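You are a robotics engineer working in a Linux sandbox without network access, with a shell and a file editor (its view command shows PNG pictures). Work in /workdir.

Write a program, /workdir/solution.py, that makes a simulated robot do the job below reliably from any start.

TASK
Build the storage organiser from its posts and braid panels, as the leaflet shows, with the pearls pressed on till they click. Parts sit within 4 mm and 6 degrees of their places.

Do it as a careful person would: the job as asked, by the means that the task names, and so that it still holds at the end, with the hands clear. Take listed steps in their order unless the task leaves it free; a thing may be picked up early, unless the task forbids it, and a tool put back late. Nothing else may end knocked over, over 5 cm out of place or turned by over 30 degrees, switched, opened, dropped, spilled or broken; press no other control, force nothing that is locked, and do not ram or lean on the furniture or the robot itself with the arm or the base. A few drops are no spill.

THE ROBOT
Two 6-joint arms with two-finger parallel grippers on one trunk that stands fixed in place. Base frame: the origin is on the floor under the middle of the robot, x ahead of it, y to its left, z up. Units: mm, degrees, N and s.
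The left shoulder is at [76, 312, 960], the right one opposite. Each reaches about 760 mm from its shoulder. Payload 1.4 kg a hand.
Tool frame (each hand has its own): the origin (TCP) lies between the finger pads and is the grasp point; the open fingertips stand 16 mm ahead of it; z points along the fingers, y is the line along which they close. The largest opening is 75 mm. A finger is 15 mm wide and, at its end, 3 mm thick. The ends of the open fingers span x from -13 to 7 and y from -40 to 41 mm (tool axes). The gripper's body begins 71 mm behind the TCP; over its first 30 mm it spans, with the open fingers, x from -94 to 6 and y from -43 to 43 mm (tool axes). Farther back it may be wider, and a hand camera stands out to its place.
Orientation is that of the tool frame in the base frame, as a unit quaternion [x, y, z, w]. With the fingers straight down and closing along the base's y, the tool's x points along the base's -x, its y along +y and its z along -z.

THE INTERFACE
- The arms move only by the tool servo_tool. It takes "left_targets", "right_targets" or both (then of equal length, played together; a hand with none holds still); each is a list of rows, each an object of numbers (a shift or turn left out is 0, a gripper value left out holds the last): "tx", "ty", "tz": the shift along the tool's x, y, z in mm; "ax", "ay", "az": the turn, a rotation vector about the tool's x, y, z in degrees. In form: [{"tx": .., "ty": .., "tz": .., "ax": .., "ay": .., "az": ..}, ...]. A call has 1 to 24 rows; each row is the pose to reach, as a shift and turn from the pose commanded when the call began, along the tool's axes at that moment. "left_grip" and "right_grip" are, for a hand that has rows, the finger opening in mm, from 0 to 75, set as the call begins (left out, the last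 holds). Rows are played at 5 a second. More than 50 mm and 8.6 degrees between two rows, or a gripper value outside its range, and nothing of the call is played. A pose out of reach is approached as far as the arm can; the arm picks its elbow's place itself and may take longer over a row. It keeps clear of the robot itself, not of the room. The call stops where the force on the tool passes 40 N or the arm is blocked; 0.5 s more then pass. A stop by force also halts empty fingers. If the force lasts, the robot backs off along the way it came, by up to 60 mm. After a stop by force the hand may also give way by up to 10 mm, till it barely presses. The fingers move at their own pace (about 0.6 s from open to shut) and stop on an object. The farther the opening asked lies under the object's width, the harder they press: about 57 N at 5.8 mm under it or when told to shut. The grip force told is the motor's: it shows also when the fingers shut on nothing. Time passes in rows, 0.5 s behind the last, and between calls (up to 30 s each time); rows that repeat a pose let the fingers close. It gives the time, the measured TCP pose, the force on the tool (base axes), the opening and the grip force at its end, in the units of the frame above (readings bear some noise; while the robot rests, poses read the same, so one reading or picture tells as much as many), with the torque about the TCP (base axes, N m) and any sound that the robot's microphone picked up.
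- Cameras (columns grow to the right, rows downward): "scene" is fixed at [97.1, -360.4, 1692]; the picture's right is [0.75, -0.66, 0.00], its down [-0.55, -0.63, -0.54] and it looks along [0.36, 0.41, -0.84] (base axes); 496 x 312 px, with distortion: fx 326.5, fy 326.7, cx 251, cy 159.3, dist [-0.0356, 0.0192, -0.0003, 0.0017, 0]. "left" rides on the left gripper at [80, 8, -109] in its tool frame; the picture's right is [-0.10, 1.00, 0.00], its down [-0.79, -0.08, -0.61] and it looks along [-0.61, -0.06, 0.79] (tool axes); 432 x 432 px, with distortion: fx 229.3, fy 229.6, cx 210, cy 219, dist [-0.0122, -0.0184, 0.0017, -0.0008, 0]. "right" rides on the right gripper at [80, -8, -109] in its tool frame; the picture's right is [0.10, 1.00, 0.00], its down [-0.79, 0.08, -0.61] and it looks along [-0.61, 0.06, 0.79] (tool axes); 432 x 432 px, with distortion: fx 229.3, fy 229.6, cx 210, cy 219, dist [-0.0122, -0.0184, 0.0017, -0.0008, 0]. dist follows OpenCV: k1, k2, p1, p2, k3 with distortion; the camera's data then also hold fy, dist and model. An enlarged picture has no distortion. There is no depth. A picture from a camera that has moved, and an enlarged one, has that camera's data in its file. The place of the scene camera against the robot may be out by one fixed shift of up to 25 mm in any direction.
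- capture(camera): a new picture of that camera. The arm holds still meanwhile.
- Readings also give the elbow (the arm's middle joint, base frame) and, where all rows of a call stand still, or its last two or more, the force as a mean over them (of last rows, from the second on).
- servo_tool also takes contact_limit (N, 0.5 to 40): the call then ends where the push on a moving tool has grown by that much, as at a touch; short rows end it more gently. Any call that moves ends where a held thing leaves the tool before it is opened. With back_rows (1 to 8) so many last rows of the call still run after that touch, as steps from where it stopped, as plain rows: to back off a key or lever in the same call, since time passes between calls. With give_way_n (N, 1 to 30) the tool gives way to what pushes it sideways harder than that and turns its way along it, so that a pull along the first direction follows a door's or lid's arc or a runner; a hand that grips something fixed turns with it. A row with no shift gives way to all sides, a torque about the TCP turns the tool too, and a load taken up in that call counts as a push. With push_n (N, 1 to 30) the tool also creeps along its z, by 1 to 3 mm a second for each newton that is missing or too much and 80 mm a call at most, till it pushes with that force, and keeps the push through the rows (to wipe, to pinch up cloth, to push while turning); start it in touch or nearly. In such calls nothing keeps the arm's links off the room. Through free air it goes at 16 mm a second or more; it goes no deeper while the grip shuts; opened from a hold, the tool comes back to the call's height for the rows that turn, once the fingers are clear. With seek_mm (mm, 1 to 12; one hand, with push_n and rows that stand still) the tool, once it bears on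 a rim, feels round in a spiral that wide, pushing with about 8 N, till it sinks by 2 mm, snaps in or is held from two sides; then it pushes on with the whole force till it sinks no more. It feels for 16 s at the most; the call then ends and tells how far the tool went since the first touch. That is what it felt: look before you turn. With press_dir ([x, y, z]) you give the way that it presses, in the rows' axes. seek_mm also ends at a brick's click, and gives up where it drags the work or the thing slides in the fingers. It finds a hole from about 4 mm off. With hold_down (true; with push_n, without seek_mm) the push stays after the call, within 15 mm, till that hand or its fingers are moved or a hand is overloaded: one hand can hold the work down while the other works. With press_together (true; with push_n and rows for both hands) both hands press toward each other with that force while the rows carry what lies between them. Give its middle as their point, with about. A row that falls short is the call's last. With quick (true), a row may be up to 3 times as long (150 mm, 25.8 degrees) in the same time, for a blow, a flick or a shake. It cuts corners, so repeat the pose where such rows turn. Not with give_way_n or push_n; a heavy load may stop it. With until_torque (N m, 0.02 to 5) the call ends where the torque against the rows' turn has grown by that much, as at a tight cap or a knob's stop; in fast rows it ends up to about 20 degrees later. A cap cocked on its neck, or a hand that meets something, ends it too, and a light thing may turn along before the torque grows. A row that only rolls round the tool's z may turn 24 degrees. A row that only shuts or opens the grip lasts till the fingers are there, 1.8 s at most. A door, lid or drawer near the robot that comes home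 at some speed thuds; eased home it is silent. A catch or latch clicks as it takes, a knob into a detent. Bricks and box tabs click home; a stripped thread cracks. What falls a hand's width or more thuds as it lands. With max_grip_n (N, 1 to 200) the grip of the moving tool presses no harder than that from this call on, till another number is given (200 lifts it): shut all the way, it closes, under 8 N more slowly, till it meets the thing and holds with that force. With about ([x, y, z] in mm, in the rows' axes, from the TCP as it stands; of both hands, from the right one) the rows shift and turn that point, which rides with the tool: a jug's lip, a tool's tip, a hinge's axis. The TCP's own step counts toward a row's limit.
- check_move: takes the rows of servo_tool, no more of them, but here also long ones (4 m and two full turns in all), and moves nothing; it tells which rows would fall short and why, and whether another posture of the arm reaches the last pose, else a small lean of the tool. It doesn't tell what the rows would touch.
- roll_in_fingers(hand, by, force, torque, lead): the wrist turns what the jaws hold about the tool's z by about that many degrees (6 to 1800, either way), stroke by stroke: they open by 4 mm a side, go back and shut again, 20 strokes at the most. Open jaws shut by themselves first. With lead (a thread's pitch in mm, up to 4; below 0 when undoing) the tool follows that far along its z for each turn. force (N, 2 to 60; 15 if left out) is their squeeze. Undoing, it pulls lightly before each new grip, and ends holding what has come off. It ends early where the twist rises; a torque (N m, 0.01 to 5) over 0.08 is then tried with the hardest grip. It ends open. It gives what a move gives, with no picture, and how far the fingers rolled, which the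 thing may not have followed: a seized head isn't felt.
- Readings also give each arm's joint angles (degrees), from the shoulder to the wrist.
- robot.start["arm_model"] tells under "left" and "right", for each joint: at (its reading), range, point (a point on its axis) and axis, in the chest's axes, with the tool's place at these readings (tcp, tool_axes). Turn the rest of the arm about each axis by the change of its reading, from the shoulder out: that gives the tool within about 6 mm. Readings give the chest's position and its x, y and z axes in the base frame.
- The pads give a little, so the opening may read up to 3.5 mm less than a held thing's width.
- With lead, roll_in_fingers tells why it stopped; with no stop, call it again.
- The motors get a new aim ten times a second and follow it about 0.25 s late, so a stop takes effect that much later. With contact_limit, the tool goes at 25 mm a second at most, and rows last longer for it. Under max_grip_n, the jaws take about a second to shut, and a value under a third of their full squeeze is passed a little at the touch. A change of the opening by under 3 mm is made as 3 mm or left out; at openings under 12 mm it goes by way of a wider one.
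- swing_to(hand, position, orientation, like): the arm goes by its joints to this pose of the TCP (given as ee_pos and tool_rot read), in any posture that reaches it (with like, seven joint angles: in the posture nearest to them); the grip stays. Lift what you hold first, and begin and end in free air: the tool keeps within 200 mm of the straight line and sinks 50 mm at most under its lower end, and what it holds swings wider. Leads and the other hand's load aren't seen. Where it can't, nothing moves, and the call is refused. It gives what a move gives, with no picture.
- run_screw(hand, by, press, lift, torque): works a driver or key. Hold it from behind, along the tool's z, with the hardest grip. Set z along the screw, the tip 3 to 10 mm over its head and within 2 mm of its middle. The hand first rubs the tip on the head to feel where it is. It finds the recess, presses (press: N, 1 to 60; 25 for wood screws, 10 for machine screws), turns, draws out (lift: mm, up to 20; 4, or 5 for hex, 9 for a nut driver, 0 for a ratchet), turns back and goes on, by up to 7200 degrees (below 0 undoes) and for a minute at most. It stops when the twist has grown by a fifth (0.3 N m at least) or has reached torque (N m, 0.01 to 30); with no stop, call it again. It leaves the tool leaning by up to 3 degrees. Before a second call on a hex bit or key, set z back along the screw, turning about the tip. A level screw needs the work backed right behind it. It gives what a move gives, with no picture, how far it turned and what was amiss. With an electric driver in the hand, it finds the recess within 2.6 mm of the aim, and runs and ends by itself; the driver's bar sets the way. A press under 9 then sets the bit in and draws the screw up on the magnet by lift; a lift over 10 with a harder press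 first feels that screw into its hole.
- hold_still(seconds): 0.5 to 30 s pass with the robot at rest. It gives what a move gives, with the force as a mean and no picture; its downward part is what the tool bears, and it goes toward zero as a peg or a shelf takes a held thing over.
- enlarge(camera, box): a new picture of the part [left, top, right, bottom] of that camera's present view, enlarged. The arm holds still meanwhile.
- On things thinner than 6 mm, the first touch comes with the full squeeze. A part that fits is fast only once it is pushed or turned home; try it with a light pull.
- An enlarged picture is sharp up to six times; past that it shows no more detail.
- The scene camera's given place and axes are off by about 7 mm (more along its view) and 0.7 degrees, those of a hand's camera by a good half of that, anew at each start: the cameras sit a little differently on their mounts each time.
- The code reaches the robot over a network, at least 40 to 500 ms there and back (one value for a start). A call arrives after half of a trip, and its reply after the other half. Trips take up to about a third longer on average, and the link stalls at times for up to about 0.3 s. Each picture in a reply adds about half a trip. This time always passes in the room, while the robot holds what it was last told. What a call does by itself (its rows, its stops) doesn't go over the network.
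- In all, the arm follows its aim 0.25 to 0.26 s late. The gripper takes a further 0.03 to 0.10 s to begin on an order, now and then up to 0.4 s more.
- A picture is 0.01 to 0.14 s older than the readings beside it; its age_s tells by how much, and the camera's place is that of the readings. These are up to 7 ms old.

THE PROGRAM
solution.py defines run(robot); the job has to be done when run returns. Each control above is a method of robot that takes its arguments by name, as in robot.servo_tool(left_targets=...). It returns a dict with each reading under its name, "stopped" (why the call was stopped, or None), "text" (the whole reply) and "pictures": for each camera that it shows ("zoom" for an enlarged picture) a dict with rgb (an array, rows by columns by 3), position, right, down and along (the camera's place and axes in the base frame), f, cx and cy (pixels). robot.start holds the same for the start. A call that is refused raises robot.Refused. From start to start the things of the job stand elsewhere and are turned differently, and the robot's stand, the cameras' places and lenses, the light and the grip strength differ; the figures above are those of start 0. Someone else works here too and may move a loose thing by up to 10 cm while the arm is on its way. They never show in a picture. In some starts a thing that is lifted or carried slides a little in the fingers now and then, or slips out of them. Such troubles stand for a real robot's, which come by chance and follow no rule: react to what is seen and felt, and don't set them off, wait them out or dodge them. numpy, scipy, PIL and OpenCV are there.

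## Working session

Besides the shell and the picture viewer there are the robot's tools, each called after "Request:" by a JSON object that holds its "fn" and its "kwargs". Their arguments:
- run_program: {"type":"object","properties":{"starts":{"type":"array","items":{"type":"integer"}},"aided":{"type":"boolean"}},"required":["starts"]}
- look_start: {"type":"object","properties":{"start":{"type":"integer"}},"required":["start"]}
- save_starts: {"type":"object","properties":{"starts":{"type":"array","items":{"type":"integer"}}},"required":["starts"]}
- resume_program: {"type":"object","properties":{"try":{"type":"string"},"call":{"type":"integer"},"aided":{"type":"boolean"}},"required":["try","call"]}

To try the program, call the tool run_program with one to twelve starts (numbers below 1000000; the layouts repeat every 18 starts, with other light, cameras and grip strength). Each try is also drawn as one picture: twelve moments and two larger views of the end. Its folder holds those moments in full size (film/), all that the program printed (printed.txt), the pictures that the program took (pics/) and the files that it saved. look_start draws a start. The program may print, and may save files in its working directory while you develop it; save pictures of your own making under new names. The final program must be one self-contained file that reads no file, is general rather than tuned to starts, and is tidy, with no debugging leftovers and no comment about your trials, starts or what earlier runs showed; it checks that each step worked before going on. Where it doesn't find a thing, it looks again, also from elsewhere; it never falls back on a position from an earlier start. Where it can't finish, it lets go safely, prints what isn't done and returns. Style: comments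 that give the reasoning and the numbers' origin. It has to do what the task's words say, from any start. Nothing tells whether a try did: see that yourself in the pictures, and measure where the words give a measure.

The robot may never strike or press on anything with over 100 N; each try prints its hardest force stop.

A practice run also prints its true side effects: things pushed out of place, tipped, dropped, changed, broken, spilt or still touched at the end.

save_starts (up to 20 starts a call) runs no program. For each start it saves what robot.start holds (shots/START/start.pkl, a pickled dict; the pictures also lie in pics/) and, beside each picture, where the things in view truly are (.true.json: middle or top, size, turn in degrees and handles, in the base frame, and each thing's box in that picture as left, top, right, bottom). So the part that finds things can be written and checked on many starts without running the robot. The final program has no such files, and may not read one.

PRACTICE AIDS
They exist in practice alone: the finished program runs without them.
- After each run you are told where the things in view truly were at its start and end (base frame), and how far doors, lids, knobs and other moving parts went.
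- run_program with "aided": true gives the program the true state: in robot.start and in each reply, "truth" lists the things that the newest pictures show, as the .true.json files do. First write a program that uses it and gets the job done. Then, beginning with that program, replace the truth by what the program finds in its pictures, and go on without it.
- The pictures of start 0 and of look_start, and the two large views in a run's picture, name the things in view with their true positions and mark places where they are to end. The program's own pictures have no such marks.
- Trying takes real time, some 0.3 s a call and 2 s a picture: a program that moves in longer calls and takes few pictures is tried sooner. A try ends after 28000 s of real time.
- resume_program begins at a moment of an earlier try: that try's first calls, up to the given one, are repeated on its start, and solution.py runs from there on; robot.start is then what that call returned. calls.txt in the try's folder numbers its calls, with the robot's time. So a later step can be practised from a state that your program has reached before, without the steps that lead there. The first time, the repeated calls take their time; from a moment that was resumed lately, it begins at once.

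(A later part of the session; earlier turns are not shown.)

Request:
{"fn": "run_program", "kwargs": {"starts": [3,4,7,8,9,15]}}

```text
start 3: the program ran to its end; ended at 975 s after 524 calls; force stops 0; side effects: none; picture: runs/028_start3/film.png
truly, at the start (base frame, mm): organiser base middle [550.0, 100.0, 757.0], turned -90.0 degrees; corner post middle [699.0, 406.0, 783.0], turned -164.0 degrees; corner post middle [542.0, 481.0, 792.0], turned 158.0 degrees; dark post middle [378.0, 310.0, 788.0], turned -105.0 degrees; dark post middle [454.0, 321.0, 788.0], turned -81.0 degrees; corner post middle [405.0, 503.0, 792.0], turned -71.0 degrees; corner post middle [505.0, 359.0, 792.0], turned 12.0 degrees; braid panel middle [630.0, -110.0, 780.0], turned -90.0 degrees; braid panel middle [565.0, -235.0, 780.0], turned -90.0 degrees; braid panel middle [500.0, -110.0, 780.0], turned -90.0 degrees; braid panel middle [435.0, -235.0, 780.0], turned -90.0 degrees; braid panel middle [500.0, -235.0, 780.0], turned -90.0 degrees; braid panel middle [565.0, -110.0, 780.0], turned -90.0 degrees; handle divider middle [630.0, -235.0, 803.0], turned -90.0 degrees; pearl finial middle [412.0, 455.0, 761.0], turned 151.0 degrees; pearl finial middle [465.0, 484.0, 761.0], turned -101.0 degrees
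truly, at the end (base frame, mm): organiser base middle [416.0, 71.0, 757.0], turned -89.0 degrees; corner post middle [468.0, -28.0, 796.0], turned -178.0 degrees; corner post middle [463.0, 172.0, 796.0], turned 91.0 degrees; dark post middle [466.0, 72.0, 792.0], turned -179.0 degrees; dark post middle [366.0, 69.0, 792.0], turned -89.0 degrees; corner post middle [363.0, 170.0, 796.0], turned -90.0 degrees; corner post middle [368.0, -30.0, 796.0], turned 1.0 degrees; braid panel middle [467.0, 22.0, 796.0], turned -89.0 degrees; braid panel middle [367.0, 19.0, 796.0], turned -89.0 degrees; braid panel middle [364.0, 119.0, 796.0], turned -88.0 degrees; braid panel middle [435.0, -236.0, 780.0], turned -90.0 degrees; braid panel middle [500.0, -235.0, 780.0], turned -90.0 degrees; braid panel middle [565.0, -110.0, 780.0], turned -90.0 degrees; handle divider middle [630.0, -235.0, 803.0], turned -90.0 degrees; pearl finial middle [412.0, 455.0, 761.0], turned 151.0 degrees; pearl finial middle [465.0, 484.0, 761.0], turned -101.0 degrees
STUCK the way is out of the right arm's reach 513 7 9

start 4: the program ran to its end; ended at 1402 s after 718 calls; force stops 0; side effects: none; picture: runs/028_start4/film.png
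truly, at the start (base frame, mm): organiser base middle [500.0, 100.0, 757.0], turned -90.0 degrees; corner post middle [386.0, 199.0, 792.0], turned 54.0 degrees; corner post middle [371.0, 458.0, 792.0], turned 79.0 degrees; dark post middle [367.0, 503.0, 788.0], turned -141.0 degrees; dark post middle [698.0, 459.0, 751.0], turned 113.0 degrees; corner post middle [672.0, 388.0, 751.0], turned -140.0 degrees; corner post middle [482.0, 487.0, 792.0], turned 49.0 degrees; braid panel middle [580.0, -110.0, 780.0], turned -90.0 degrees; braid panel middle [515.0, -235.0, 780.0], turned -90.0 degrees; braid panel middle [450.0, -110.0, 780.0], turned -90.0 degrees; braid panel middle [385.0, -235.0, 780.0], turned -90.0 degrees; braid panel middle [450.0, -235.0, 780.0], turned -90.0 degrees; braid panel middle [515.0, -110.0, 780.0], turned -90.0 degrees; handle divider middle [580.0, -235.0, 803.0], turned -90.0 degrees; pearl finial middle [302.0, 329.0, 761.0], turned -178.0 degrees; pearl finial middle [399.0, 267.0, 761.0], turned -122.0 degrees
truly, at the end (base frame, mm): organiser base middle [372.0, 74.0, 757.0], turned -87.0 degrees; corner post middle [417.0, 176.0, 796.0], turned -86.0 degrees; corner post middle [327.0, -29.0, 796.0], turned -87.0 degrees; dark post middle [322.0, 71.0, 792.0], turned 3.0 degrees; dark post middle [422.0, 76.0, 792.0], turned 93.0 degrees; corner post middle [317.0, 171.0, 796.0], turned -177.0 degrees; corner post middle [427.0, -23.0, 796.0], turned 3.0 degrees; braid panel middle [424.0, 27.0, 796.0], turned -87.0 degrees; braid panel middle [320.0, 120.0, 796.0], turned 93.0 degrees; braid panel middle [325.0, 21.0, 796.0], turned -88.0 degrees; braid panel middle [419.0, 125.0, 796.0], turned -87.0 degrees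; braid panel middle [367.0, 173.0, 796.0], turned -177.0 degrees; braid panel middle [377.0, -27.0, 796.0], turned -177.0 degrees; handle divider middle [373.0, 73.0, 819.0], turned -177.0 degrees; pearl finial middle [417.0, 176.0, 846.0], turned 0.0 degrees; pearl finial middle [427.0, -23.0, 846.0], turned -58.0 degrees
done; setbacks 0 718 175

start 7: the program ran to its end; ended at 1105 s after 577 calls; force stops 0; side effects: none; picture: runs/028_start7/film.png
truly, at the start (base frame, mm): organiser base middle [400.0, -50.0, 757.0], turned -90.0 degrees; corner post middle [340.0, 109.0, 792.0], turned 13.0 degrees; corner post middle [573.0, 341.0, 751.0], turned 111.0 degrees; dark post middle [318.0, 178.0, 788.0], turned 119.0 degrees; dark post middle [411.0, 338.0, 788.0], turned -4.0 degrees; corner post middle [565.0, 239.0, 783.0], turned 129.0 degrees; corner post middle [246.0, 226.0, 792.0], turned -122.0 degrees; braid panel middle [480.0, -260.0, 780.0], turned -90.0 degrees; braid panel middle [415.0, -385.0, 780.0], turned -90.0 degrees; braid panel middle [350.0, -260.0, 780.0], turned -90.0 degrees; braid panel middle [285.0, -385.0, 780.0], turned -90.0 degrees; braid panel middle [350.0, -385.0, 780.0], turned -90.0 degrees; braid panel middle [415.0, -260.0, 780.0], turned -90.0 degrees; handle divider middle [480.0, -385.0, 803.0], turned -90.0 degrees; pearl finial middle [514.0, 191.0, 761.0], turned -7.0 degrees; pearl finial middle [277.0, 306.0, 761.0], turned -117.0 degrees
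truly, at the end (base frame, mm): organiser base middle [400.0, -50.0, 757.0], turned -90.0 degrees; corner post middle [350.0, 51.0, 796.0], turned 0.0 degrees; corner post middle [449.0, -150.0, 796.0], turned 91.0 degrees; dark post middle [450.0, -50.0, 792.0], turned 90.0 degrees; dark post middle [350.0, -49.0, 792.0], turned 0.0 degrees; corner post middle [450.0, 50.0, 796.0], turned 89.0 degrees; corner post middle [350.0, -149.0, 796.0], turned -92.0 degrees; braid panel middle [450.0, 0.0, 796.0], turned 89.0 degrees; braid panel middle [449.0, -99.0, 796.0], turned 91.0 degrees; braid panel middle [351.0, 2.0, 796.0], turned 90.0 degrees; braid panel middle [366.0, -279.0, 767.0], turned 71.0 degrees; braid panel middle [350.0, -385.0, 780.0], turned -90.0 degrees; braid panel middle [416.0, -260.0, 780.0], turned -90.0 degrees; handle divider middle [480.0, -385.0, 803.0], turned -90.0 degrees; pearl finial middle [514.0, 191.0, 761.0], turned -8.0 degrees; pearl finial middle [425.0, 106.0, 761.0], turned -81.0 degrees
STUCK no grasp takes the red panel on 576 3 9

start 8: the program ran to its end; ended at 1194 s after 698 calls; force stops 0; side effects: none; picture: runs/028_start8/film.png
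truly, at the start (base frame, mm): organiser base middle [500.0, 50.0, 757.0], turned -90.0 degrees; corner post middle [451.0, 444.0, 792.0], turned -8.0 degrees; corner post middle [400.0, 387.0, 792.0], turned 95.0 degrees; dark post middle [531.0, 416.0, 788.0], turned -155.0 degrees; dark post middle [409.0, 244.0, 788.0], turned 170.0 degrees; corner post middle [597.0, 453.0, 792.0], turned 90.0 degrees; corner post middle [326.0, 151.0, 792.0], turned -96.0 degrees; braid panel middle [580.0, -160.0, 780.0], turned -90.0 degrees; braid panel middle [515.0, -285.0, 780.0], turned -90.0 degrees; braid panel middle [450.0, -160.0, 780.0], turned -90.0 degrees; braid panel middle [385.0, -285.0, 780.0], turned -90.0 degrees; braid panel middle [450.0, -285.0, 780.0], turned -90.0 degrees; braid panel middle [515.0, -160.0, 780.0], turned -90.0 degrees; handle divider middle [580.0, -285.0, 803.0], turned -90.0 degrees; pearl finial middle [396.0, 105.0, 761.0], turned -52.0 degrees; pearl finial middle [342.0, 336.0, 761.0], turned 119.0 degrees
truly, at the end (base frame, mm): organiser base middle [367.0, 24.0, 757.0], turned -89.0 degrees; corner post middle [319.0, -77.0, 796.0], turned -179.0 degrees; corner post middle [314.0, 123.0, 796.0], turned 0.0 degrees; dark post middle [316.0, 23.0, 792.0], turned -179.0 degrees; dark post middle [416.0, 25.0, 792.0], turned -179.0 degrees; corner post middle [419.0, -75.0, 796.0], turned 91.0 degrees; corner post middle [415.0, 125.0, 796.0], turned -87.0 degrees; braid panel middle [418.0, -26.0, 796.0], turned -89.0 degrees; braid panel middle [315.0, 72.0, 796.0], turned 91.0 degrees; braid panel middle [317.0, -26.0, 796.0], turned -89.0 degrees; braid panel middle [415.0, 74.0, 796.0], turned 91.0 degrees;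 braid panel middle [364.0, 123.0, 796.0], turned 1.0 degrees; braid panel middle [369.0, -76.0, 796.0], turned 1.0 degrees; handle divider middle [366.0, 23.0, 819.0], turned 1.0 degrees; pearl finial middle [415.0, 125.0, 846.0], turned -90.0 degrees; pearl finial middle [314.0, 123.0, 846.0], turned 37.0 degrees
done; setbacks 1 698 143

start 9: the program ran to its end; ended at 1228 s after 717 calls; force stops 0; side effects: none; picture: runs/028_start9/film.png
truly, at the start (base frame, mm): organiser base middle [449.0, -53.0, 757.0], turned -91.0 degrees; corner post middle [407.0, 229.0, 792.0], turned -48.0 degrees; corner post middle [369.0, 288.0, 792.0], turned -105.0 degrees; dark post middle [429.0, 339.0, 788.0], turned -56.0 degrees; dark post middle [603.0, 248.0, 779.0], turned -151.0 degrees; corner post middle [274.0, 203.0, 792.0], turned 161.0 degrees; corner post middle [406.0, 148.0, 792.0], turned 6.0 degrees; braid panel middle [525.0, -265.0, 780.0], turned -91.0 degrees; braid panel middle [458.0, -389.0, 780.0], turned -91.0 degrees; braid panel middle [395.0, -263.0, 780.0], turned -91.0 degrees; braid panel middle [328.0, -386.0, 780.0], turned -91.0 degrees; braid panel middle [393.0, -387.0, 780.0], turned -91.0 degrees; braid panel middle [460.0, -264.0, 780.0], turned -91.0 degrees; handle divider middle [523.0, -390.0, 803.0], turned -91.0 degrees; pearl finial middle [294.0, 72.0, 761.0], turned 9.0 degrees; pearl finial middle [280.0, 313.0, 761.0], turned -134.0 degrees
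truly, at the end (base frame, mm): organiser base middle [364.0, -23.0, 757.0], turned -92.0 degrees; corner post middle [311.0, -122.0, 796.0], turned 178.0 degrees; corner post middle [317.0, 78.0, 796.0], turned 88.0 degrees; dark post middle [414.0, -25.0, 792.0], turned -92.0 degrees; dark post middle [314.0, -22.0, 792.0], turned 178.0 degrees; corner post middle [411.0, -125.0, 796.0], turned 178.0 degrees; corner post middle [416.0, 75.0, 796.0], turned -1.0 degrees; braid panel middle [415.0, 25.0, 796.0], turned 89.0 degrees; braid panel middle [412.0, -75.0, 796.0], turned 89.0 degrees; braid panel middle [315.0, 28.0, 796.0], turned 88.0 degrees; braid panel middle [313.0, -71.0, 796.0], turned 88.0 degrees; braid panel middle [361.0, -124.0, 796.0], turned -2.0 degrees; braid panel middle [366.0, 76.0, 796.0], turned -2.0 degrees; handle divider middle [363.0, -24.0, 819.0], turned -2.0 degrees; pearl finial middle [416.0, 75.0, 846.0], turned 27.0 degrees; pearl finial middle [317.0, 78.0, 846.0], turned -91.0 degrees
done; setbacks 3 717 155

start 15: the program ran to its end; ended at 1699 s after 899 calls; force stops 1, the hardest at 40 N; side effects: none; picture: runs/028_start15/film.png
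truly, at the start (base frame, mm): organiser base middle [550.0, 0.0, 757.0], turned -90.0 degrees; corner post middle [691.0, 250.0, 783.0], turned -116.0 degrees; corner post middle [497.0, 374.0, 792.0], turned -48.0 degrees; dark post middle [395.0, 151.0, 788.0], turned -117.0 degrees; dark post middle [494.0, 263.0, 788.0], turned -66.0 degrees; corner post middle [377.0, 199.0, 792.0], turned 27.0 degrees; braid panel middle [630.0, -210.0, 780.0], turned -90.0 degrees; braid panel middle [565.0, -335.0, 780.0], turned -90.0 degrees; braid panel middle [500.0, -210.0, 780.0], turned -90.0 degrees; braid panel middle [435.0, -335.0, 780.0], turned -90.0 degrees; braid panel middle [500.0, -335.0, 780.0], turned -90.0 degrees; braid panel middle [565.0, -210.0, 780.0], turned -90.0 degrees; handle divider middle [630.0, -335.0, 803.0], turned -90.0 degrees; pearl finial middle [418.0, 53.0, 761.0], turned 104.0 degrees; pearl finial middle [505.0, 316.0, 761.0], turned -9.0 degrees; pearl finial middle [416.0, 329.0, 761.0], turned -74.0 degrees
truly, at the end (base frame, mm): organiser base middle [420.0, 3.0, 757.0], turned -87.0 degrees; corner post middle [475.0, -95.0, 796.0], turned -177.0 degrees; corner post middle [375.0, -99.0, 796.0], turned -87.0 degrees; dark post middle [470.0, 5.0, 792.0], turned -87.0 degrees; dark post middle [370.0, 0.0, 792.0], turned -177.0 degrees; corner post middle [465.0, 105.0, 796.0], turned 93.0 degrees; corner post middle [365.0, 100.0, 796.0], turned 3.0 degrees; braid panel middle [467.0, 56.0, 796.0], turned -87.0 degrees; braid panel middle [472.0, -45.0, 796.0], turned 92.0 degrees; braid panel middle [367.0, 51.0, 796.0], turned 93.0 degrees; braid panel middle [372.0, -49.0, 796.0], turned 92.0 degrees; braid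 panel middle [414.0, 102.0, 796.0], turned 3.0 degrees; braid panel middle [426.0, -97.0, 796.0], turned -177.0 degrees; handle divider middle [421.0, 2.0, 819.0], turned 3.0 degrees; pearl finial middle [375.0, -99.0, 846.0], turned -56.0 degrees; pearl finial middle [465.0, 105.0, 846.0], turned 97.0 degrees
STUCK the left arm did not get there: stopped in row 6 (left hand): the force on the tool passed its limit at 40 N (the readings are from after the stop); the commanded pose is now the measured one 896 7 16
```

```bash
cd /workdir; cat tmp/lg.sh; for s in 3 7 15; do echo "=== $s"; grep -nE "PLAN|TROUBLE|LOST|STUCK|END|rethink|gone|found|  !" runs/028_start$s/log.txt | cut -c1-210; done
```

```text
#!/bin/bash
# compact log view: lg.sh run start from to
awk -v a=${3:-0} -v b=${4:-99999} '{n=($1=="!")?$2:$1} n+0>=a && n+0<=b && $1!="=="' runs/$1_start$2/log.txt | tr -s ' ' | sed 's/\[ /[/g; s/np.float64//g' | cut -c1-${W:-190}
=== 3
1:   90 found [('pearl', [413.0, 457.0, 760.0], 87), ('light post', [703.0, 407.0, 782.0], 0), ('light post', [507.0, 360.0, 792.0], 0), ('light post', [544.0, 482.0, 793.0], 0), ('pearl', [408.0, 232.0, 758.0]
3:   90 PLAN dark post [456. 322. 787.] 0 left insert_post cost 0 tilt 19 skew 0 [-50.   0.]
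12:   113 PLAN pearl [408. 232. 758.] 87 left set_down cost 51 tilt 19 skew 0 [430. 371.]
20:   146 PLAN light post [703. 407. 782.] 0 left insert_post cost 9 tilt 45 skew 0 [  50. -100.]
29:   174 PLAN light post [544. 482. 793.] 0 left insert_post cost 0 tilt 19 skew 0 [ 50. 100.]
38:   199 PLAN light post [507. 360. 792.] 0 left insert_post cost 0 tilt 19 skew 0 [ -50. -100.]
47:   226 PLAN light post [406. 505. 791.] 0 left insert_post cost 0 tilt 19 skew 0 [-50. 100.]
56:   250 PLAN dark post [380. 311. 787.] 0 left insert_post cost 0 tilt 19 skew 0 [50.  0.]
65:   274 PLAN red panel [ 634. -110.  779.] 1 right insert_panel cost 52 tilt 46 skew 22 [ 50. -50.]
74:   303 PLAN red panel [ 569. -236.  780.] 2 right insert_panel cost 4 tilt 18 skew 0 [-50. -50.]
83:   332 PLAN red panel [ 503. -110.  780.] 1 right insert_panel cost 2 tilt 25 skew 0 [-50.  50.]
92:   363 PLAN red panel [ 439. -236.  780.] 2 right insert_panel cost 40 tilt 39 skew 8 [50. 50.]
98:   398 TROUBLE the way is out of the right arm's reach
100:   415 found [] []
101:   415 rethink inf insert_panel
102:   418 TROUBLE the way is out of the right arm's reach
104:   434 found [] []
105:   434 rethink inf insert_panel
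106:   437 TROUBLE the way is out of the right arm's reach
108:   453 found [] []
109:   453 rethink inf insert_panel
110:   456 TROUBLE the way is out of the right arm's reach
112:   472 found [] []
113:   472 rethink inf insert_panel
114:   475 TROUBLE the way is out of the right arm's reach
116:   491 found [] []
117:   491 rethink inf insert_panel
118:   494 TROUBLE the way is out of the right arm's reach
120:   510 found [] []
121:   510 rethink inf insert_panel
122:   513 TROUBLE the way is out of the right arm's reach
123:STUCK the way is out of the right arm's reach
125:END ['red panel', 'green panel', 'green panel', 'divider', 'pearl', 'pearl', 'pearl', 'pearl'] 537 MB
=== 7
1:   90 found [('pearl', [366.0, 226.0, 758.0], 87), ('light post', [347.0, 112.0, 792.0], 0), ('pearl', [521.0, 194.0, 760.0], 88), ('light post', [574.0, 241.0, 781.0], 0), ('pearl', [285.0, 310.0, 759.0], 88
3:   103 found [] ['red panel', 'green panel']
4:   115 found [] ['red panel', 'green panel']
6:   128 found [] ['red panel', 'green panel']
8:   140 found [] ['red panel', 'green panel']
9:   154 found [] ['red panel', 'green panel']
10:   166 found [] ['red panel', 'green panel']
11:   181 found [('green panel', [356.0, -386.0, 781.0], 0)] ['red panel']
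12:   193 found [('red panel', [291.0, -383.0, 775.0], 2)] []
14:   193 PLAN light post [574. 242. 782.] 0 left insert_post cost 2 tilt 19 skew 0 [ 50. 100.]
23:   217 PLAN dark post [419. 342. 787.] 0 left insert_post cost 2 tilt 19 skew 0 [-50.   0.]
32:   240 PLAN light post [347. 111. 793.] 0 left insert_post cost 4 tilt 19 skew 0 [-50. 100.]
41:   261 PLAN dark post [326. 181. 787.] 0 left insert_post cost 2 tilt 25 skew 0 [50.  0.]
50:   283 PLAN light post [580. 345. 752.] 89 left set_down cost 43 tilt 19 skew 0 [302. 121.]
55:   298 PLAN light post [316. 149. 760.] 89 left insert_post cost 22 tilt 19 skew 0 [  50. -100.]
64:   326 PLAN light post [253. 229. 792.] 0 left insert_post cost 30 tilt 29 skew 12 [ -50. -100.]
73:   354 PLAN red panel [ 487. -259.  778.] 0 right insert_panel cost 0 tilt 18 skew 0 [50. 50.]
82:   386 PLAN red panel [ 422. -384.  779.] 0 right insert_panel cost 0 tilt 18 skew 0 [ 50. -50.]
91:   415 PLAN red panel [ 356. -258.  779.] 0 right insert_panel cost 0 tilt 18 skew 0 [-50.  50.]
100:   445 PLAN red panel [ 291. -383.  775.] 2 right insert_panel cost 0 tilt 18 skew 0 [-50. -50.]
112:   481 TROUBLE the red panel sticks in its grooves
113:  ! 484 servo_tool ['heard: thud', 'stopped in row 11 (right hand): the held thing left the tool; the commanded pose is now the measured one']
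114:   484 TROUBLE the right arm did not get there: stopped in row 11 (right hand): the held thing left the tool; the commanded pose is now the measured one
115:   485 rethink 35 insert_panel
118:   495 TROUBLE the base or the held part is not as expected
119:   496 LOST red panel [352.6 -94.1 889.9]
121:   511 found [] ['red panel']
123:   525 found [] ['red panel']
124:   537 found [] ['red panel']
126:   550 found [] ['red panel']
128:   562 found [] ['red panel']
129:   576 found [('red panel', [381.0, -281.0, 752.0], 91)] []
131:STUCK no grasp takes the red panel on
132:END ['red panel', 'green panel', 'green panel', 'divider', 'pearl', 'pearl', 'pearl', 'pearl'] 524 MB
=== 15
1:   90 found [('pearl', [420.0, 50.0, 761.0], 87), ('pearl', [420.0, 327.0, 759.0], 88), ('pearl', [508.0, 314.0, 760.0], 88), ('light post', [693.0, 309.0, 781.0], 0), ('light post', [696.0, 247.0, 781.0], 0)
3:   90 PLAN dark post [497. 260. 787.] 0 left insert_post cost 1 tilt 19 skew 0 [-50.   0.]
12:   113 PLAN pearl [420.  50. 761.] 87 left set_down cost 60 tilt 19 skew 15 [450. 239.]
20:   146 PLAN light post [696. 247. 781.] 0 left insert_post cost 21 tilt 40 skew 0 [  50. -100.]
29:   174 PLAN light post [693. 309. 781.] 0 left insert_post cost 7 tilt 40 skew 0 [ 50. 100.]
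38:   203 PLAN light post [499. 372. 793.] 0 left insert_post cost 0 tilt 19 skew 0 [ -50. -100.]
47:   229 PLAN dark post [398. 148. 786.] 0 left insert_post cost 6 tilt 14 skew 0 [50.  0.]
56:   254 PLAN light post [380. 197. 791.] 0 left insert_post cost 0 tilt 19 skew 0 [-50. 100.]
65:   277 PLAN red panel [ 632. -213.  779.] 0 right insert_panel cost 54 tilt 39 skew 30 [ 50. -50.]
68:  ! 287 servo_tool ["right hand out of reach, approached as far as the arm can: row 1 (row 1: the arm can't take that pose from this posture; short by 0.0 mm and 7.0 degrees)"]
69:   287 TROUBLE the right arm did not get there: out of reach
70:   305 found [] []
72:   305 PLAN red panel [ 568. -340.  779.] 0 right insert_panel cost 14 tilt 18 skew 0 [ 50. -50.]
81:   334 PLAN red panel [ 502. -213.  780.] 1 right insert_panel cost 0 tilt 18 skew 0 [-50.  50.]
90:   365 PLAN red panel [ 438. -339.  779.] 0 right insert_panel cost 0 tilt 18 skew 0 [-50. -50.]
100:   399 TROUBLE the red panel sticks in its grooves
102:   415 found [] []
103:   415 rethink 35 insert_panel
110:   437 PLAN red panel [ 633. -214.  777.] 0 right insert_panel cost 97 tilt 32 skew 38 [50. 50.]
112:  ! 446 servo_tool ['stopped in row 4 (right hand): the held thing left the tool; the commanded pose is now the measured one']
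113:   446 TROUBLE the right arm did not get there: stopped in row 4 (right hand): the held thing left the tool; the commanded pose is now the measured one
114:   447 LOST red panel [ 633.1 -230.2  831.8]
115:   461 found [('red panel', [632.0, -214.0, 780.0], 0)] []
117:   461 PLAN red panel [ 632. -214.  780.] 0 right insert_panel cost 93 tilt 39 skew 30 [50. 50.]
126:   489 PLAN green panel [ 567. -214.  780.] 0 right insert_panel cost 12 tilt 18 skew 0 [   0. -100.]
135:   516 PLAN green panel [ 502. -338.  781.] 1 right insert_panel cost 4 tilt 32 skew 0 [  0. 100.]
144:   545 PLAN divider [ 633. -340.  803.] 0 right insert_panel cost 56 tilt 52 skew 24 [0. 0.]
147:   553 TROUBLE the fingers did not get the divider
148:   569 found [] []
150:   569 PLAN divider [ 631. -341.  804.] 0 right insert_panel cost 67 tilt 52 skew 24 [0. 0.]
166:   630 TROUBLE the divider does not go into its grooves
168:   645 found [] []
169:   645 rethink 0 insert_panel
175:   665 TROUBLE the divider sticks in its grooves
177:   680 found [] []
178:   680 rethink 70 insert_panel
185:   700 PLAN pearl [452. 232. 764.] 0 left press_pearl cost 16 tilt 10 skew 0 [ 50. 100.]
195:  ! 726 servo_tool ['heard: snap']
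198:   730 PLAN pearl [590. 384. 759.] 89 left set_down cost 31 tilt 45 skew 0 [481. 404.]
203:   746 PLAN pearl [484. 397. 764.] 0 left press_pearl cost 17 tilt 14 skew 0 [ -50. -100.]
224:  ! 844 servo_tool ['heard: snap']
227:   848 PLAN pearl [508. 314. 760.] 88 left set_down cost 44 tilt 45 skew 0 [435. 239.]
232:   865 PLAN pearl [435. 234. 764.] 0 left press_pearl cost 15 tilt 10 skew 0 [-50. 100.]
241:  ! 886 servo_tool ['heard: snap']
244:   890 PLAN pearl [420. 327. 759.] 88 left set_down cost 25 tilt 45 skew 0 [436. 359.]
246:  ! 896 servo_tool ['stopped in row 6 (left hand): the force on the tool passed its limit at 40 N (the readings are from after the stop); the commanded pose is now the measured one']
247:   896 TROUBLE the left arm did not get there: stopped in row 6 (left hand): the force on the tool passed its limit at 40 N (the readings are from after the stop); the commanded pose is now the measured one
248:STUCK the left arm did not get there: stopped in row 6 (left hand): the force on the tool passed its limit at 40 N (the readings are from after the stop); the commanded pose is now the measured one
249:END ['pearl'] 502 MB
```

View /workdir/runs/028_start4/film.png

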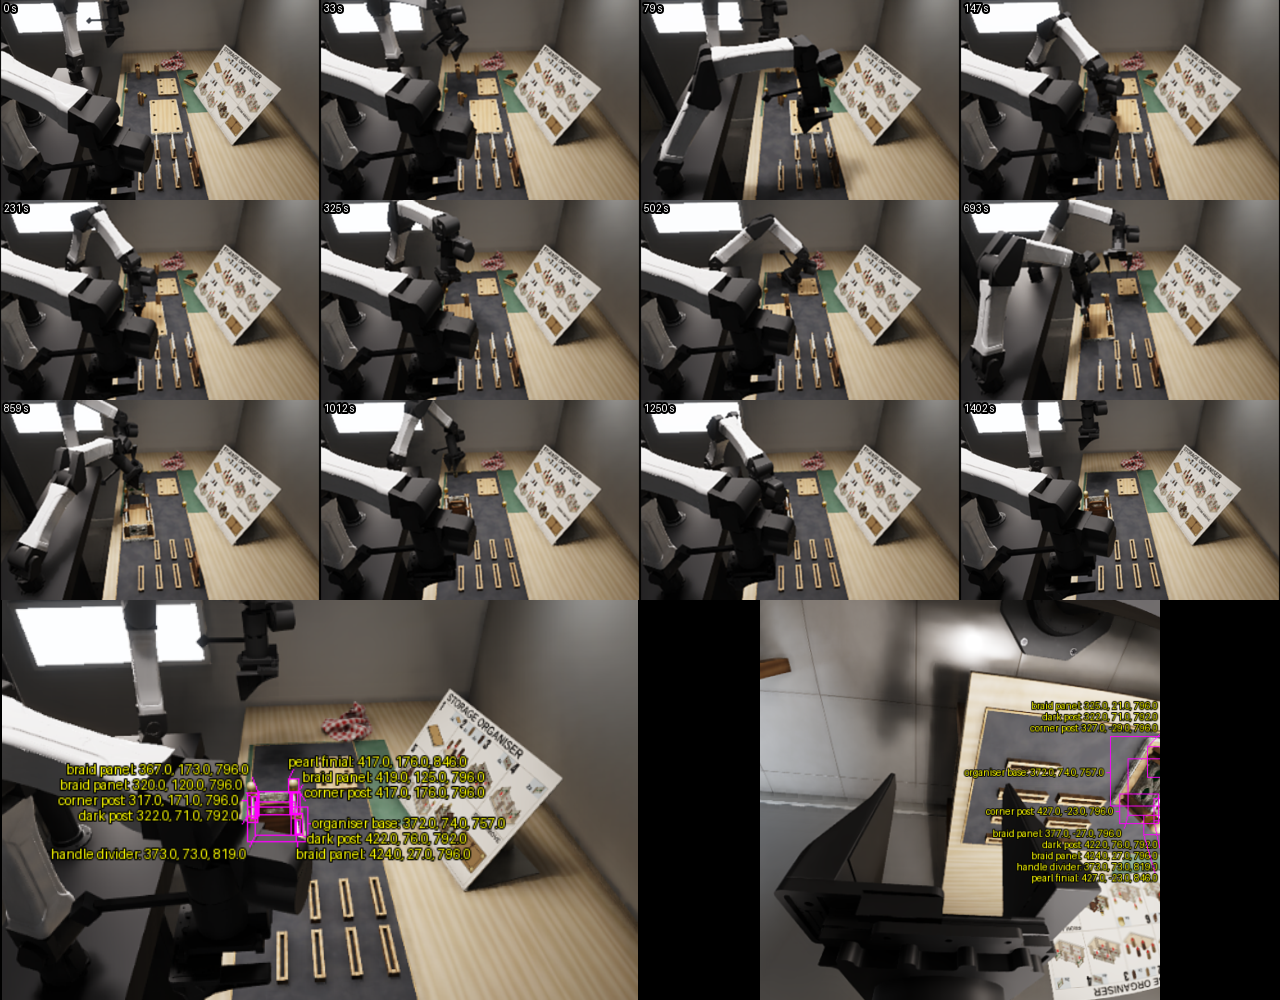

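```bash
cd /workdir && W=200 tmp/lg.sh 028 3 363 420; echo ======; W=200 tmp/lg.sh 028 7 415 496; head -1 runs/028_start7/log.txt
```

```text
 363 PLAN red panel [439. -236. 780.] 2 right insert_panel cost 40 tilt 39 skew 8 [50. 50.]
 369 refind 0.71 129 [-5.4 -3.3 -0.1 -0.1 0.9 -0.4]
 373 took red panel 5.4 [1.8 0.4 1.1 -0.1 0.3 -0.2]
 381 inspect 0.91 831 0.81 203 [-1.5 1.5 -0.7 0.1 -0.2 0.2] [-1.3 0.4 -4.3 -4.1 1.4 0.4]
 390 inspect 0.89 812 0.76 206 [1.3 -2. -0.8 0.1 0.1 -0. ] [-0.2 0.1 -0.7 0.6 0.2 -0.3]
 398 panel failed [-3.7 -4.4 -3.7 -4.4] [-0.2 -0.2]
 398 TROUBLE the way is out of the right arm's reach
 415 find base 0.79 3438 [0.7 2.9 -0. -0.1 0. 0.1]
 415 found [] []
 415 rethink inf insert_panel
 418 TROUBLE the way is out of the right arm's reach
======
 415 PLAN red panel [356. -258. 779.] 0 right insert_panel cost 0 tilt 18 skew 0 [-50. 50.]
 422 refind 0.78 160 [0. -0.2 -0.3 -0.2 0. 0.3]
 425 took red panel 5.5 [0.6 -0.7 1.3 0.3 0.2 -0. ]
 433 inspect 0.91 1075 0.85 204 [-2. 0.6 -1.1 -0.4 -0. 0.2] [-0.4 -0.9 1.3 -0.7 0.5 -0.3]
 436 inspect 0.91 974 0.82 197 [1.4 -1.4 -0.4 -0. 0. -0.2] [-0. -0.1 0.1 -0.1 0. 0.1]
 441 inspect 0.89 920 0.86 176 [-0.3 0.2 -0.2 0. -0. -0.1] [-0. 0. 0.3 -0. 0. -0.2]
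 441 panel [-0.1 0.4 -0.4 0.4] [-3.6 -3.3] [-6.8 -6.7] [-6.3 -6.2]
 442 panel home [-65.8 -65.3] [-2.7 -4. 8.1]
 445 PLAN red panel [291. -383. 775.] 2 right insert_panel cost 0 tilt 18 skew 0 [-50. -50.]
 451 refind 0.8 163 [-0.7 -3.6 2.6 0.2 2.6 -0.5]
 454 took red panel 5.5 [0.4 -1.9 1.1 0.4 -0. -0.4]
 462 inspect 0.85 932 0.76 187 [-0.5 0.3 1.9 0.1 0.1 0.4] [-1.6 1.9 1.8 -3.6 0.7 -0.4]
 465 inspect 0.83 853 0.75 191 [1.3 -1.7 0.3 -0. 0. -0.1] [-0.5 0.7 0.2 0.3 0.4 -0. ]
 471 inspect 0.85 858 0.75 167 [-0.1 -0.5 -0.1 0. 0.1 -0.2] [-0.1 0.1 4.4 2.5 0.6 0.3]
 471 panel [0.1 0.1 0.2 0.1] [-3.8 -3.6] [-8.6 -8.8] [-6. -2.4]
 471 panel failed [0.1 0.1 0.2 0.1] [-3.8 -3.6]
 475 inspect 0.86 900 0.74 184 [-0.2 0.3 -0.1 -0. -0. 0.2] [0.3 -0.8 1. -1.9 -0.3 0.1]
 480 inspect 0.85 851 0.75 155 [-0.1 -0. 0. -0. 0. -0. ] [0.1 0.2 1.8 0.1 0. 0. ]
 480 panel [-0.5 -0.4 -0.4 -0.4] [-3.5 -3.3] [-9.1 -9.1] [-7.6 -7.3]
 481 panel home [-62.1 -62.2] [-1.4 -3. 20.1]
 481 TROUBLE the red panel sticks in its grooves
 ! 484 servo_tool ['heard: thud', 'stopped in row 11 (right hand): the held thing left the tool; the commanded pose is now the measured one']
 484 TROUBLE the right arm did not get there: stopped in row 11 (right hand): the held thing left the tool; the commanded pose is now the measured one
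 485 rethink 35 insert_panel
 493 inspect 0.92 927 0.32 73 [-0.6 1.6 -0.1 -0.1 -0.2 0.1] [0.1 -6.2 -3.3 0.7 -0.1 0.9]
 495 inspect 0.81 1615 0.25 61 [-0.1 2.1 -1.2 0.1 -0.2 -0.1] [-0. -15.1 -4.7 0.6 0.7 0.8]
 495 TROUBLE the base or the held part is not as expected
 496 LOST red panel [352.6 -94.1 889.9]
   90 found [('pearl', [366.0, 226.0, 758.0], 87), ('light post', [347.0, 112.0, 792.0], 0), ('pearl', [521.0, 194.0, 760.0], 88), ('light post', [574.0, 241.0, 781.0], 0), ('pearl', [285.0, 310.0, 759.0], 88), ('red panel', [424.0, -383.0, 779.0], 1), ('light post', [253.0, 229.0, 791.0], 0), ('pearl', [433.0, 109.0, 759.0], 89), ('dark post', [419.0, 341.0, 787.0], 0), ('divider', [489.0, -384.0, 801.0], 0), ('green panel', [422.0, -259.0, 779.0], 1), ('red panel', [489.0, -258.0, 778.0], 0), ('dark post', [325.0, 180.0, 786.0], 0), ('light post', [581.0, 344.0, 751.0], 89), ('red panel', [357.0, -258.0, 779.0], 0)] ['red panel', 'green panel']
```

```bash
cd /workdir && W=200 tmp/lg.sh 028 15 277 289;  W=200 tmp/lg.sh 028 15 365 461; echo ...; W=200 tmp/lg.sh 028 15 545 700
```

```text
 277 PLAN red panel [632. -213. 779.] 0 right insert_panel cost 54 tilt 39 skew 30 [50. -50.]
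 281 refind 0.68 120 [1. 2.4 -1.5 0.3 -0.7 -0.1]
 285 took red panel 9.4 [-1.1 0.5 -0.4 0.3 -0.2 -0.2]
 ! 287 servo_tool ["right hand out of reach, approached as far as the arm can: row 1 (row 1: the arm can't take that pose from this posture; short by 0.0 mm and 7.0 degrees)"]
 287 TROUBLE the right arm did not get there: out of reach
 365 PLAN red panel [438. -339. 779.] 0 right insert_panel cost 0 tilt 18 skew 0 [-50. -50.]
 371 refind 0.86 178 [-1.6 -0.3 -0.1 0.1 -0.3 -0.8]
 374 took red panel 5.2 [0.6 -0.7 0.2 0.1 0.1 0.1]
 382 inspect 0.91 988 0.78 183 [-0.7 -0.1 1.1 -0. -0.2 0.4] [0.6 -2.4 0.5 -0.7 -0.9 0.2]
 386 inspect 0.91 885 0.83 204 [0.5 -1.3 0.5 -0. 0. -0.2] [0.1 0.6 0.1 -0.3 -0. -0.1]
 388 panel failed [-0.4 -0. -0.2 -0. ] [2.2 0.4]
 392 inspect 0.90 902 0.79 189 [0.4 0.4 -0.1 0. -0. -0. ] [0. -2.1 -0.5 -2.1 -0.4 0. ]
 398 inspect 0.88 825 0.72 148 [-1. 1.1 0.8 -0. 0.1 0.1] [-0.3 -0.4 1.2 -0.7 0.3 0.1]
 398 panel [0.4 0.3 0.6 0.3] [-4.5 -4.4] [-9.6 -9.3] [-9. -9.8]
 399 panel home [-61.4 -60.8] [-0.9 0.5 17. ]
 399 TROUBLE the red panel sticks in its grooves
 415 find base 0.81 3548 [2. -0.3 0. -0. -0. -0.1]
 415 found [] []
 415 rethink 35 insert_panel
 423 inspect 0.90 953 0.77 184 [-1.3 -0.3 0.9 -0. -0.1 0.2] [0.1 1.2 -4.8 2.7 -0.3 -0.2]
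 426 inspect 0.89 875 0.77 192 [0.4 -1. -0.1 -0. 0. -0. ] [0.2 0.3 0.1 0. 0.1 0.1]
 433 inspect 0.90 847 0.78 158 [-1. 0.4 0.3 -0. 0.1 -0. ] [-0.3 -0.1 -0.9 -1.7 0.5 0. ]
 433 panel [-0.2 -0.1 0. -0.1] [-3.4 -3.4] [-9.4 -9.2] [-9.6 -11.9]
 434 panel home [-65.2 -64. ] [-0.9 0.4 9.9]
 437 PLAN red panel [633. -214. 777.] 0 right insert_panel cost 97 tilt 32 skew 38 [50. 50.]
 443 refind 0.73 128 [1.8 3.5 -0.5 0.4 -1.3 -0.3]
 ! 446 servo_tool ['stopped in row 4 (right hand): the held thing left the tool; the commanded pose is now the measured one']
 446 TROUBLE the right arm did not get there: stopped in row 4 (right hand): the held thing left the tool; the commanded pose is now the measured one
 447 LOST red panel [633.1 -230.2 831.8]
 461 found [('red panel', [632.0, -214.0, 780.0], 0)] []
 461 PLAN red panel [632. -214. 780.] 0 right insert_panel cost 93 tilt 39 skew 30 [50. 50.]
...
 545 PLAN divider [633. -340. 803.] 0 right insert_panel cost 56 tilt 52 skew 24 [0. 0.]
 549 refind 0.74 200 [-0.2 -2.4 1.6 -0.2 -0.9 -0.5]
 551 took divider 21.3 [2. 0.1 1.8 -0. -0.1 0.1]
 553 TROUBLE the fingers did not get the divider
 569 found [] []
 569 PLAN divider [631. -341. 804.] 0 right insert_panel cost 67 tilt 52 skew 24 [0. 0.]
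 572 refind 0.7 171 [1.9 -0.3 -0.7 0.1 -1.1 -0.2]
 576 took divider 5.2 [0.3 0.3 0.1 0.3 0. 0.1]
 583 inspect 0.79 915 0.61 121 [0. 0.7 0. -0.4 -0.6 -0.2] [0.7 26.4 -2.2 13.9 -0.1 0.6]
 590 inspect 0.74 624 0.58 142 [1.6 -1.3 -0.8 -0.1 0. -0. ] [0.2 2.8 -4.6 2. -0.1 -0.2]
 596 panel failed [-0.6 -0. -0.5 -0.3] [3.7 2.4]
 600 inspect 0.80 725 0.64 144 [0.4 -0.6 0.5 0. -0.1 -0.1] [0.3 0.2 -0.7 0.5 -0.2 0.1]
 602 panel failed [-0.1 0.2 -0.1 0.2] [2.3 1.5]
 606 inspect 0.83 774 0.56 120 [0.1 -0.1 -0. 0. -0.1 0. ] [-0.1 1.2 1. 0.7 0.1 0. ]
 608 panel failed [0.2 0.1 0.2 0.2] [2.5 1.5]
 613 inspect 0.81 724 0.59 132 [0.5 0.4 -0. -0. 0.1 0. ] [0.1 -0.8 -0.2 0.1 -0. -0. ]
 616 panel failed [-0.1 0.5 -0.1 0.4] [2.3 1.2]
 620 inspect 0.83 748 0.54 117 [-0.4 -0.5 -0.1 -0. -0.1 0.2] [-0. 1.1 0.4 0.7 -0. 0.1]
 622 panel failed [0.5 0.3 0.5 0.5] [2.8 1.8]
 626 inspect 0.81 729 0.53 115 [-0.4 -0.3 -0. 0. -0.1 0. ] [-0.1 2.1 0.2 1.7 -0. 0. ]
 629 panel failed [-0.1 0.2 -0.1 0.1] [1.8 1.1]
 630 TROUBLE the divider does not go into its grooves
 645 find base 0.77 3056 [0.1 2.7 0. -0. -0. -0.2]
 645 found [] []
 645 rethink 0 insert_panel
 652 inspect 0.81 811 0.65 131 [-1.4 -0.6 0.2 -0.1 -0.2 -0.1] [1.1 -15.3 3. -12.8 -0.9 -0.3]
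 657 inspect 0.81 759 0.61 143 [0.7 -0.6 -0.2 0. 0. 0. ] [0. -0.3 0.1 -0.1 0. -0.1]
 664 inspect 0.84 790 0.58 148 [-0.5 -0.5 0.6 0. 0.1 -0. ] [-0.1 0.5 -2.3 0.2 0.1 0. ]
 664 panel [-0.6 0.2 -0.5 0. ] [-2.6 -2.1] [-10. -9.4] [-13.2 -12.3]
 665 panel home [-59.4 -61.2] [-8.2 -1.4 13.7]
 665 TROUBLE the divider sticks in its grooves
 680 find base 0.8 3148 [1.6 2.1 0. -0. -0.1 0.3]
 680 found [] []
 680 rethink 70 insert_panel
 687 inspect 0.83 804 0.85 192 [-2.6 -0.5 0.5 -0.2 -0.2 -0.2] [-0.2 3.4 -8. 1.3 0.2 0. ]
 691 inspect 0.82 742 0.82 191 [1. -1.8 -0.1 0. -0. -0.2] [0. -0. -0.1 -0. -0. -0.1]
 696 inspect 0.83 769 0.73 196 [-0.2 1. 0.2 0.1 0.2 0.1] [0. -0.9 0. 0.3 0.1 -0. ]
 696 panel [0.6 -0.4 0.6 -0.5] [-2.3 -2.1] [-9.6 -9.4] [-10.1 -9.4]
 697 panel home [-66.5 -66.3] [0. 0.7 3.4]
 700 PLAN pearl [452. 232. 764.] 0 left press_pearl cost 16 tilt 10 skew 0 [50. 100.]
```

```bash
cd /workdir && W=200 tmp/lg.sh 028 15 746 900; for s in 4 8 9; do echo "=== $s"; grep -E "TROUBLE|LOST|STUCK|END|rethink|gone|failed|  !" runs/028_start$s/log.txt | grep -v snap| cut -c1-210; done; grep review runs/028_start{4,8,9}/log.txt | cut -c9-90
```

```text
 746 PLAN pearl [484. 397. 764.] 0 left press_pearl cost 17 tilt 14 skew 0 [-50. -100.]
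 750 refind 0.77 58 [3.4 4.5 -2.4 0.1 0.2 7.2]
 753 took pearl 21.3 [-1.4 -4. -1.3 0.5 0. 0.2]
 758 inspect 0.85 244 0.93 71 [2. -1.6 1.1 -0.3 0. 0.3] [-1.7 -2.8 2.7 -0.2 0.4 0. ]
 760 inspect 0.98 113 0.97 75 [0.7 0.5 -0.2 0. -0. 0. ] [-0.2 -0.1 0.4 -0. -0.1 -0. ]
 767 pearl over [-4. 1.7 0. ] 10.62
 769 pearl down 6.24 [-1.4 3.1 8.4]
 778 inspect 0.93 92 0.97 76 [0.2 -0. 0.4 -0. 0. 0. ] [-0.1 -0.2 0.2 -0.3 0.1 -0. ]
 785 pearl over [-5. 0.4 0.1] 11.84
 787 pearl down 6.37 [-0.5 -1. 7.3]
 796 inspect 0.91 105 0.97 75 [-0.2 0.2 -0.3 0. -0. -0. ] [-0. 0. 0. -0.1 0. -0. ]
 803 pearl over [-3.8 0.4 0.1] 13.63
 805 pearl down 6.38 [-4.6 5. 5.1]
 814 inspect 0.96 106 0.99 77 [-0.1 -0.1 -0.2 0. -0. -0. ] [-0. -0. 0.1 -0.1 0. -0. ]
 821 pearl over [-4. -1. 0.1] 14.34
 823 pearl down 6.28 [1.7 -1.8 13.3]
 832 inspect 0.91 114 0.97 76 [0.2 0.4 0.1 -0. 0. 0. ] [-0. -0. 0. -0.1 0.1 -0. ]
 839 pearl over [-2.8 -0.8 0.1] 12.41
 841 pearl down 1.52 [3.1 -3.9 3.8]
 842 press 9 0.41 [3.6 -4.4 7.3] 
 843 press 15 -1.0 [2.7 -2.9 11.2] 
 ! 844 servo_tool ['heard: snap']
 844 press 21 -2.49 [1.3 -1.6 15. ] snap
 848 PLAN pearl [508. 314. 760.] 88 left set_down cost 44 tilt 45 skew 0 [435. 239.]
 854 refind 0.94 77 [-0.5 -0.1 0.9 -0. -0. 0. ]
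 857 took pearl 22.0 [3. -1.6 -2.5 0.9 0.5 0.2]
 862 set [3.7 -2.3 0.2 0.3 0.8 0.6] [-3.7 0.8 5.2]
 865 PLAN pearl [435. 234. 764.] 0 left press_pearl cost 15 tilt 10 skew 0 [-50. 100.]
 867 refind 0.97 95 [-2.2 -0.5 1.3 -0.1 0.1 6.5]
 870 took pearl 22.0 [-1.8 -2.6 -0.7 0.6 -0.7 0.6]
 874 inspect 0.89 540 0.91 64 [-1.4 -1. -0.4 0.1 0. -0. ] [0.5 -1.3 -0.3 -0.7 0.2 -0. ]
 878 inspect 0.91 166 0.97 70 [0.8 1.2 0.6 0. 0. -0.1] [0.1 -0.4 0.6 -0.3 -0. -0. ]
 881 pearl over [-0.7 -0.3 0.1] 13.27
 883 pearl down 1.1 [2.6 -1.6 6.6]
 884 press 9 0.67 [-1.2 1.1 6.3] 
 885 press 15 0.11 [0.6 -0.5 9.9] 
 ! 886 servo_tool ['heard: snap']
 886 press 21 -1.47 [-1.4 1.2 13.5] snap
 890 PLAN pearl [420. 327. 759.] 88 left set_down cost 25 tilt 45 skew 0 [436. 359.]
 895 refind 1.0 80 [-1.9 0.4 1.8 -0.4 0.3 0. ]
 ! 896 servo_tool ['stopped in row 6 (left hand): the force on the tool passed its limit at 40 N (the readings are from after the stop); the commanded pose is now the measured one']
 896 TROUBLE the left arm did not get there: stopped in row 6 (left hand): the force on the tool passed its limit at 40 N (the readings are from after the stop); the commanded pose is now the measured
=== 4
   473 panel failed [-0.5 -0.6 -0.5 -0.7] [0.7 0.8]
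END [] 515 MB
=== 8
   427 panel failed [-0.3 -0.2 -0.5 -0.2] [-0.2 -0.6]
  ! 634 servo_tool ['left hand out of reach, approached as far as the arm can: row 20 (row 20: joint 4 at its end (1 is at the shoulder); short by 3.0 mm and 1.0 degrees)']
   634 TROUBLE the left arm did not get there: out of reach
   649 gone pearl [341.5 336.7 759.2]
END [] 577 MB
=== 9
   332 panel failed [-0.6  0.5 -0.1  0.5] [ 0.5 -3. ]
  ! 445 servo_tool ['heard: thud', 'stopped in row 15 (right hand): the held thing left the tool; the commanded pose is now the measured one']
   445 TROUBLE the right arm did not get there: stopped in row 15 (right hand): the held thing left the tool; the commanded pose is now the measured one
   446 LOST green panel [ 378.7 -153.2  919.4]
   465 TROUBLE the green panel is not where it was
   479 gone pearl [ 315.8 -231.7  765.4]
   586 TROUBLE the pearl is not where it was
   604 gone pearl [504.  334.3 760.8]
END [] 508 MB
_start4/log.txt:   718 review light post 0.86 357 [-0.3  0.4 -0.1]
_start4/log.txt:   718 review dark post 0.85 470 [-0.4  0.1  0.3]
_start4/log.txt:   718 review light post 0.82 361 [ 0.  -0.3 -0.3]
_start4/log.txt:   718 review light post 0.89 396 [ 0.1 -0.1 -0.2]
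_start4/log.txt:   718 review dark post 0.82 549 [ 0.1 -0.2  0.3]
_start4/log.txt:   718 review light post 0.87 396 [ 0.2 -0.1 -0.1]
_start4/log.txt:   718 review red panel 0.75 103 [ 0.1 -1.7 -1.3]
_start4/log.txt:   718 review red panel 0.82 110 [-0.4 -1.4 -1.5]
_start4/log.txt:   718 review red panel 0.73 99 [-0.5  0.7 -1.7]
_start4/log.txt:   718 review red panel 0.54 78 [-1.2  0.2 -1. ]
_start4/log.txt:   718 review green panel 0.70 108 [-1.7 -0.  -1.1]
_start4/log.txt:   718 review green panel 0.54 97 [-1.4 -0.2 -1.5]
_start4/log.txt:   718 review divider 0.60 334 [ 0.8 -0.9 -0.1]
_start4/log.txt:   718 review pearl 0.86 292 [-0.5  0.3  1. ]
_start4/log.txt:   718 review pearl 0.90 347 [-0.1 -0.1  0.9]
_start4/log.txt:   718 review pearl 0.85 329 [ 0.1 -0.2  0.9]
_start4/log.txt:   718 review pearl 0.89 332 [0.3 0.1 1. ]
_start4/log.txt:   718 review
_start8/log.txt:   698 review light post 0.84 316 [-0.2  0.  -0.1]
_start8/log.txt:   698 review dark post 0.84 440 [-0.8  0.6  0.3]
_start8/log.txt:   698 review light post 0.81 322 [-0.2 -0.   0. ]
_start8/log.txt:   698 review light post 0.87 388 [ 0.4 -0.2 -0.1]
_start8/log.txt:   698 review dark post 0.82 539 [-0.6  1.2  0.2]
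_start8/log.txt:   698 review light post 0.77 355 [ 0.7 -0.3 -0. ]
_start8/log.txt:   698 review red panel 0.75 107 [ 0.2  0.6 -1.3]
_start8/log.txt:   698 review red panel 0.78 121 [ 0.2 -1.6 -1.4]
_start8/log.txt:   698 review red panel 0.52 67 [-0.2  1.8 -2.7]
_start8/log.txt:   698 review red panel 0.64 88 [ 1.5 -1.4 -1.7]
_start8/log.txt:   698 review green panel 0.61 88 [ 1.8 -2.2 -0.9]
_start8/log.txt:   698 review green panel 0.51 72 [-0.4 -1.7 -1.5]
_start8/log.txt:   698 review divider 0.62 347 [ 0.  -0.3 -0.2]
_start8/log.txt:   698 review pearl 0.87 298 [-0.1  0.1  1. ]
_start8/log.txt:   698 review pearl 0.74 259 [-0.1  0.2  0.9]
_start8/log.txt:   698 review pearl 0.84 313 [ 0.4 -0.4  1.1]
_start8/log.txt:   698 review pearl 0.66 246 [0.1 0.1 0.9]
_start8/log.txt:   698 review
_start9/log.txt:   717 review light post 0.81 317 [-0.9  0.4 -0. ]
_start9/log.txt:   717 review dark post 0.83 465 [-1.  -0.5  0.3]
_start9/log.txt:   717 review light post 0.84 345 [-0.1 -0.6 -0.1]
_start9/log.txt:   717 review light post 0.64 261 [ 1.1  0.4 -0.2]
_start9/log.txt:   717 review dark post 0.83 544 [-0.3  0.2  0.1]
_start9/log.txt:   717 review light post 0.86 362 [ 0.1  0.1 -0.1]
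_start9/log.txt:   717 review red panel 0.71 120 [-0.  -1.3 -1.2]
_start9/log.txt:   717 review red panel 0.59 108 [-1.9 -1.4  5.8]
_start9/log.txt:   717 review red panel 0.72 105 [ 1.9  0.9 -1.7]
_start9/log.txt:   717 review red panel 0.77 108 [ 1.  -1.3 -1.6]
_start9/log.txt:   717 review green panel 0.62 79 [ 1.6 -0.1 -1.2]
_start9/log.txt:   717 review green panel 0.53 77 [ 2.  -0.2 -1.6]
_start9/log.txt:   717 review divider 0.61 340 [-0.4 -0.5 -0.3]
_start9/log.txt:   717 review pearl 0.70 241 [ 0.6 -0.3  0.9]
_start9/log.txt:   717 review pearl 0.87 334 [-0.2 -0.2  1.1]
_start9/log.txt:   717 review pearl 0.78 300 [-0.   0.3  1. ]
_start9/log.txt:   717 review pearl 0.80 310 [0.4 0.4 1. ]
_start9/log.txt:   717 review
```

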